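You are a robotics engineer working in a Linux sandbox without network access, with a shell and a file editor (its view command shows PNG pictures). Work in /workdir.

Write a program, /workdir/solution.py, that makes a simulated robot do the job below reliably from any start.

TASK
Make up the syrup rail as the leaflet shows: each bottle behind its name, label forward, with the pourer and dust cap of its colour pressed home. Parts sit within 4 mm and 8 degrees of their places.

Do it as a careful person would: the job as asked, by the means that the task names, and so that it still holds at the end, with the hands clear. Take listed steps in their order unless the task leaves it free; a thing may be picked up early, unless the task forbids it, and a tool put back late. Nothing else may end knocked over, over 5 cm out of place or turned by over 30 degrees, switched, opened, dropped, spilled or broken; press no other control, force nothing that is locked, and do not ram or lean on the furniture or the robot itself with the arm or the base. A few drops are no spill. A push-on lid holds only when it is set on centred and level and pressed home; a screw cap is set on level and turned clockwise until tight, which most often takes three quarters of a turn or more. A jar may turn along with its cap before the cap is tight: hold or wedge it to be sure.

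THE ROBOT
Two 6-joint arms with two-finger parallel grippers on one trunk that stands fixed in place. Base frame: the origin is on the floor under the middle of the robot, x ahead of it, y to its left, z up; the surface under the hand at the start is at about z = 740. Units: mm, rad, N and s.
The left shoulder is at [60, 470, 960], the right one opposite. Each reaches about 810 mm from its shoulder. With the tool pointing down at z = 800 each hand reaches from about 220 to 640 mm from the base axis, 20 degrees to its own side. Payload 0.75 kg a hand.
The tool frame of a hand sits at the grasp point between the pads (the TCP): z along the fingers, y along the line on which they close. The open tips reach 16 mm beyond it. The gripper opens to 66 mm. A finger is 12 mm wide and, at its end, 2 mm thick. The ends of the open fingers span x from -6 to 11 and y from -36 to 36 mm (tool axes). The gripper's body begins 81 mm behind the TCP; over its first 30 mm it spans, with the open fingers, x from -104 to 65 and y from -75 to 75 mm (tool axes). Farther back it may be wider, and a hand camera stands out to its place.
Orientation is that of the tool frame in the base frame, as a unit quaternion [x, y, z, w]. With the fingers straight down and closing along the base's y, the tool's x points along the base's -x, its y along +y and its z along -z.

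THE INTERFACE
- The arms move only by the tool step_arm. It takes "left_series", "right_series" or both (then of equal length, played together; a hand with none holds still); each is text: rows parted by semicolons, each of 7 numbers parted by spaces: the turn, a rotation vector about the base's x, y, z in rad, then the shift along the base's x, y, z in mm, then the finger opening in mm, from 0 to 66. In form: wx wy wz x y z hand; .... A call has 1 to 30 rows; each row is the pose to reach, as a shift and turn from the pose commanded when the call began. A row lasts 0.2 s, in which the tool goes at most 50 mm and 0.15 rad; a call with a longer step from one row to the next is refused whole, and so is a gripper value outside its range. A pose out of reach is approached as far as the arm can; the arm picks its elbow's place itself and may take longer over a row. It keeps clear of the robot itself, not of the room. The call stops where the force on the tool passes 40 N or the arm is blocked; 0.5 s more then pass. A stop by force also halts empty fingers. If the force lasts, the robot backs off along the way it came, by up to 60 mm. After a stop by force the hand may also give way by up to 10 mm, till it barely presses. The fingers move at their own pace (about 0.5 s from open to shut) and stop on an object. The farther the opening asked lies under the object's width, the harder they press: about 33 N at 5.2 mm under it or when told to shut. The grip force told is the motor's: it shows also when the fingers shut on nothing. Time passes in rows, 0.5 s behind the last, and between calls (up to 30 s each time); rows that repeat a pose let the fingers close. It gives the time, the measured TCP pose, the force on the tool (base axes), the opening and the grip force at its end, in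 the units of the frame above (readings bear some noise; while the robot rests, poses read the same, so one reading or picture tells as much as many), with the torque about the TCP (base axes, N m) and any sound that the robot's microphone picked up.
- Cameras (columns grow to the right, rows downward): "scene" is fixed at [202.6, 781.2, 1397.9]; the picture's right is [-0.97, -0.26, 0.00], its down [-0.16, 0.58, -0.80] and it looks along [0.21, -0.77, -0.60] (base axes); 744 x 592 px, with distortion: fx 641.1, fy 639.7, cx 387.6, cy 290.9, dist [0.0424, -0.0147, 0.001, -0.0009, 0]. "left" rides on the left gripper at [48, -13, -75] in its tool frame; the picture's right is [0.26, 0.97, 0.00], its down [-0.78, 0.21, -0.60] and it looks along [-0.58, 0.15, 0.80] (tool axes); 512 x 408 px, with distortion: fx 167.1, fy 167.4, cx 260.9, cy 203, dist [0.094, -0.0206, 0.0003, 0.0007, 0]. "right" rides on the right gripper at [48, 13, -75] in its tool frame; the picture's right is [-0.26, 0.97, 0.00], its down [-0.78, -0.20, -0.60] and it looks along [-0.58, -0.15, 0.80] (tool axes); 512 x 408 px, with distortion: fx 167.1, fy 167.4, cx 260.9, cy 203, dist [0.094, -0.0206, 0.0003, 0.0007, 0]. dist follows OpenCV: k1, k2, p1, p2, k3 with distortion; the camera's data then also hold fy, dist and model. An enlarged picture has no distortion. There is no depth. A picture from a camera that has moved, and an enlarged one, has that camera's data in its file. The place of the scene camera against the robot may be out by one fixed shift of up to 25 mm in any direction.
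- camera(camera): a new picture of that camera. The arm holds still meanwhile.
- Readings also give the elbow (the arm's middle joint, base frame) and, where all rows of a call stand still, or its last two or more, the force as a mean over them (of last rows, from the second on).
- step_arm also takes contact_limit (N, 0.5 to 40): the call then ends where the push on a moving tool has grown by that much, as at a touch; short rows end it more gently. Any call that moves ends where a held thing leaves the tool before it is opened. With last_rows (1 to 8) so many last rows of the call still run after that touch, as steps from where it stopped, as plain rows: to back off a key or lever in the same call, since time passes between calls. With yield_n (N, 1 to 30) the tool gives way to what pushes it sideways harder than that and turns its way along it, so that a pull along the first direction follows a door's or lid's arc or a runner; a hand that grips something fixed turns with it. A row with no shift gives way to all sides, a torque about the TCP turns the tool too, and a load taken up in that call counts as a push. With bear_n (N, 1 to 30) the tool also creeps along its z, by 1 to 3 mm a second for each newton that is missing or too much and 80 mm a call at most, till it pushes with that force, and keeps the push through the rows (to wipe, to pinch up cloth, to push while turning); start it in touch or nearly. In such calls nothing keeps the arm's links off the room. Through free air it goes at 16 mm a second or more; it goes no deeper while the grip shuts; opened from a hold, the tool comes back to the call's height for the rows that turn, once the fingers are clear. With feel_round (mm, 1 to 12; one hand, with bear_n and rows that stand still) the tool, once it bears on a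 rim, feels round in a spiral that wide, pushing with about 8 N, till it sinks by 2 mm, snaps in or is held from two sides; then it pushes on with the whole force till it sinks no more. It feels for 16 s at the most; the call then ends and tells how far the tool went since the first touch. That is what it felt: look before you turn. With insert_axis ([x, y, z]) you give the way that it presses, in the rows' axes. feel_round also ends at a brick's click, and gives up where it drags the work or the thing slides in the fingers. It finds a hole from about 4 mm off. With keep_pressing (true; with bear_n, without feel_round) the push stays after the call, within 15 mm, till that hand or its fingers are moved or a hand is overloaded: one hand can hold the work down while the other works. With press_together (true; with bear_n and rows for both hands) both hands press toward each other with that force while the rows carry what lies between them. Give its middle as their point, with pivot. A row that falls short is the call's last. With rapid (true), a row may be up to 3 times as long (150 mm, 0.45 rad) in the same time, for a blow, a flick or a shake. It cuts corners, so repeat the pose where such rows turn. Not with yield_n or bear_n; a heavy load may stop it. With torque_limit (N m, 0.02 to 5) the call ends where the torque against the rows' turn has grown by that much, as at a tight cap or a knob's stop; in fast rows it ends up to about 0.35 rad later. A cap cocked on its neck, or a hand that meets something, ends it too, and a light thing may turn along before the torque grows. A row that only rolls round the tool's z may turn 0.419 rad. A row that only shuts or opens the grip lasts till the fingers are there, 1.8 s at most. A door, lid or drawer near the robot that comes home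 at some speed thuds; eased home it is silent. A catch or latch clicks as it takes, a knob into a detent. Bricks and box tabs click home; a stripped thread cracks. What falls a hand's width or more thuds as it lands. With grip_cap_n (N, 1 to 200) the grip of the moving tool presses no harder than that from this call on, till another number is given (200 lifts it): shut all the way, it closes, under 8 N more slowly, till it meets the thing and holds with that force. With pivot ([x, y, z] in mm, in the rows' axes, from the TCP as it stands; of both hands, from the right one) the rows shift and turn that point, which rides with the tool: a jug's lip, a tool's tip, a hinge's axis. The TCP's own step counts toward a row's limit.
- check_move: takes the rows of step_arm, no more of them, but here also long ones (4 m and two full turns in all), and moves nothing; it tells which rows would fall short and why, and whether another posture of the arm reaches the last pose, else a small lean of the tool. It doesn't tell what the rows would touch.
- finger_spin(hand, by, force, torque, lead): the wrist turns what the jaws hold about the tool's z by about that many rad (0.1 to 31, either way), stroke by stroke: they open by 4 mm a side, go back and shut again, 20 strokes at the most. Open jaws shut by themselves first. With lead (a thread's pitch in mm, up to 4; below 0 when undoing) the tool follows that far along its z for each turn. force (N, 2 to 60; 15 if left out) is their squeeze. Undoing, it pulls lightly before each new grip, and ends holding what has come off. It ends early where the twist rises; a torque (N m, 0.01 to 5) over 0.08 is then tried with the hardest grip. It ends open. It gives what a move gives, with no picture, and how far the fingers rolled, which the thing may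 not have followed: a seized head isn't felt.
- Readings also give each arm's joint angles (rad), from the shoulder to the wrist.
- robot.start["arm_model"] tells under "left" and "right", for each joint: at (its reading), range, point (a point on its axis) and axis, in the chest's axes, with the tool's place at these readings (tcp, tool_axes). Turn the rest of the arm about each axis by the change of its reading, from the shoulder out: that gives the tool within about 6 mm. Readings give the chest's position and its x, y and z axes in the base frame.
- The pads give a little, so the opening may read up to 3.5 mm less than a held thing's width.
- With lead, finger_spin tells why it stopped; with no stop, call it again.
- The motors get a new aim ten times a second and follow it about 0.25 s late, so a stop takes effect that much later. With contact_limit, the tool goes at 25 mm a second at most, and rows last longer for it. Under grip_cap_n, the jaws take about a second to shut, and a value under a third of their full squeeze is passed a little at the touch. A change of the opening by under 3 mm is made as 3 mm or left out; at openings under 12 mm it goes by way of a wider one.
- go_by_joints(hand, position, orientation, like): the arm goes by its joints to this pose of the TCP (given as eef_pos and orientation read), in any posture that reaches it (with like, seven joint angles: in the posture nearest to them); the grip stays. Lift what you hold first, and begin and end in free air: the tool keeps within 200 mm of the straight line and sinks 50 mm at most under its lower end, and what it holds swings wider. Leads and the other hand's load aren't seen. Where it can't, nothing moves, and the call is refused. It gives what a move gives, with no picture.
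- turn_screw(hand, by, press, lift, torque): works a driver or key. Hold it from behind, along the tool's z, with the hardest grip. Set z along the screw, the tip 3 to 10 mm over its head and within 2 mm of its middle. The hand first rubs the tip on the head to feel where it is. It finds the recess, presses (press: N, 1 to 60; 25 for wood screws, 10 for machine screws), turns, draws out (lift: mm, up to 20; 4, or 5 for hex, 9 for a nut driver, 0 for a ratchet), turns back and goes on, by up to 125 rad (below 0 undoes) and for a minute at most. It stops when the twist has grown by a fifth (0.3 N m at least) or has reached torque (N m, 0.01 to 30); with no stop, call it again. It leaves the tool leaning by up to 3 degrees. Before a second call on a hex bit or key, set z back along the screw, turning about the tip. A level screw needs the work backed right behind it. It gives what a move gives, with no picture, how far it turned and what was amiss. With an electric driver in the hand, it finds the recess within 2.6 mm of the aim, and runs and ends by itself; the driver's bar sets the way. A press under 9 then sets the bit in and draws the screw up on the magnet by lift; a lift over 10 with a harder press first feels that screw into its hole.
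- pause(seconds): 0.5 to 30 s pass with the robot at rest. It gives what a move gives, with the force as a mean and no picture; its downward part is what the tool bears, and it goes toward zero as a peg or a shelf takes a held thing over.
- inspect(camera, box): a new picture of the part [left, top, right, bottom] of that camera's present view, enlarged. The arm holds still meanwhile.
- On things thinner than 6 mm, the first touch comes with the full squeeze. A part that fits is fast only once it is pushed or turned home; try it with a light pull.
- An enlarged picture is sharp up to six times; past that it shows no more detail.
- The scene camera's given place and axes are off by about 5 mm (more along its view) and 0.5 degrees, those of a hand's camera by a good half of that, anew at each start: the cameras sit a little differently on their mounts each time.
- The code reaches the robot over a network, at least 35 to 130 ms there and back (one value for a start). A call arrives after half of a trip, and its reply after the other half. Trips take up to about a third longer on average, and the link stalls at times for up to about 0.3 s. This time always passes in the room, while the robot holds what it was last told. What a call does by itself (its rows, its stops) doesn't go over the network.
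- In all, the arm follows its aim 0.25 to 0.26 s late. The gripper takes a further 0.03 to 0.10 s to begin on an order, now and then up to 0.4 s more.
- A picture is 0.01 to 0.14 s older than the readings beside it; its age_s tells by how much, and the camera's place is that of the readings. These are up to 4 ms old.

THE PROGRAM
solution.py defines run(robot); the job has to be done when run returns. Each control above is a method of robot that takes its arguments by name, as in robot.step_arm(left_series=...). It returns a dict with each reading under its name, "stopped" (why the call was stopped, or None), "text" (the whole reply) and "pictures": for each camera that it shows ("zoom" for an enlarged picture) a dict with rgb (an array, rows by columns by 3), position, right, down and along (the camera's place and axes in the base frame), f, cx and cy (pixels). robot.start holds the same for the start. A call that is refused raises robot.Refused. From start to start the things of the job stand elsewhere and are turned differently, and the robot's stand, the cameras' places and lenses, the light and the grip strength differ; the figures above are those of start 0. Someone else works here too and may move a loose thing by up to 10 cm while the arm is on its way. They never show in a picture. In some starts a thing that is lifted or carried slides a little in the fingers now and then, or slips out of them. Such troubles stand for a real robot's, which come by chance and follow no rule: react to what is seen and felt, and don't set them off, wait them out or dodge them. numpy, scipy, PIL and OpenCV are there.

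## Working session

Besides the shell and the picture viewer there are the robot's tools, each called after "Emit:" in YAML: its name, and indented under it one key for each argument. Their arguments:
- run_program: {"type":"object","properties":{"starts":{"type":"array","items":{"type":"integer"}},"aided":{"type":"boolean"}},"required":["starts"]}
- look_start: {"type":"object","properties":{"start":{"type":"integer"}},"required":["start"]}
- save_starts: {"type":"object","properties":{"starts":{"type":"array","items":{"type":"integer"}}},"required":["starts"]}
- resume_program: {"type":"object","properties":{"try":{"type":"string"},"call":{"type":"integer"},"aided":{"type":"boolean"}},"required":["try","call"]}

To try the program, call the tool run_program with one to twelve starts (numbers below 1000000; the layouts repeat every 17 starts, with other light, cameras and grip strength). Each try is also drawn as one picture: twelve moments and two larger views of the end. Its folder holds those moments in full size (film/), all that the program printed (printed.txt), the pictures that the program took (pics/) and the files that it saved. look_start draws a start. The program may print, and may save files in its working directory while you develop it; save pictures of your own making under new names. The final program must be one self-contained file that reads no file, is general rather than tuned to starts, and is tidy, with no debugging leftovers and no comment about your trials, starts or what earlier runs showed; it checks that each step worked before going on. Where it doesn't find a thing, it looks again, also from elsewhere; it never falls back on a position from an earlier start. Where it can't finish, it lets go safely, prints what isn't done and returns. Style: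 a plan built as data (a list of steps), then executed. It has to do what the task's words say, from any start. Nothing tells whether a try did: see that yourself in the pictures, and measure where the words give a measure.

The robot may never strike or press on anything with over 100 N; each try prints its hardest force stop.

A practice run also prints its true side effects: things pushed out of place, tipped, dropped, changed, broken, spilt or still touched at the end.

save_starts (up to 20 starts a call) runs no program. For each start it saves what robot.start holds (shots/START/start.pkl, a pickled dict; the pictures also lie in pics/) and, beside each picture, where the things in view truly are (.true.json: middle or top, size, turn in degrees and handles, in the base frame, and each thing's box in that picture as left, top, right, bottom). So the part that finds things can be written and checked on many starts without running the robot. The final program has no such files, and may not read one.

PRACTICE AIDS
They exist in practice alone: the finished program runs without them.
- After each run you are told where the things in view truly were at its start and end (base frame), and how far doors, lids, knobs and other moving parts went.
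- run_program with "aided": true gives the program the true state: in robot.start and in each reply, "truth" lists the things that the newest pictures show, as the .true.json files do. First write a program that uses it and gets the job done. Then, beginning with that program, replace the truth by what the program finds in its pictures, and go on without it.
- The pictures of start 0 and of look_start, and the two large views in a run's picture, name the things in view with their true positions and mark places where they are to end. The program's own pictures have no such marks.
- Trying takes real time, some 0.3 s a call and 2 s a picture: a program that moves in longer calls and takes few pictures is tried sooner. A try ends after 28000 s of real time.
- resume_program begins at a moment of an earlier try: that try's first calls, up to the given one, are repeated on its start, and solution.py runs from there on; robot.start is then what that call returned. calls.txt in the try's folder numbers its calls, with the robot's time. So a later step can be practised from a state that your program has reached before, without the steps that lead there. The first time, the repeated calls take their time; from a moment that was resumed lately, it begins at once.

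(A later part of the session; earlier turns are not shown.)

View /workdir/tmp/sheet.png

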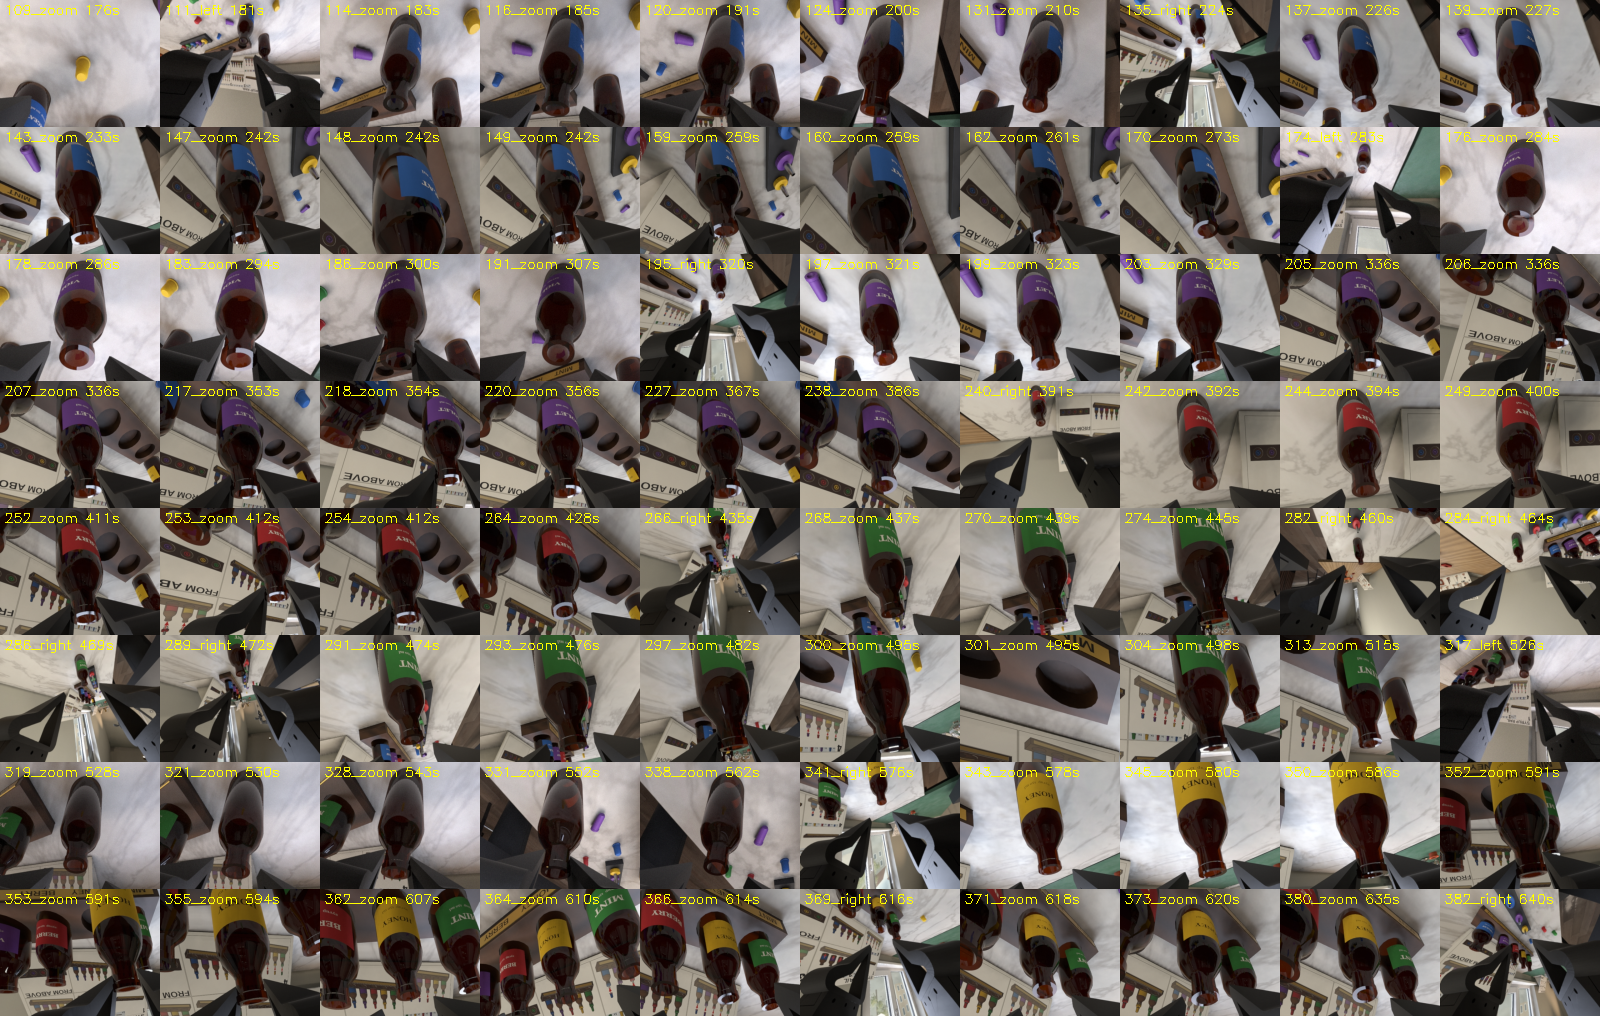

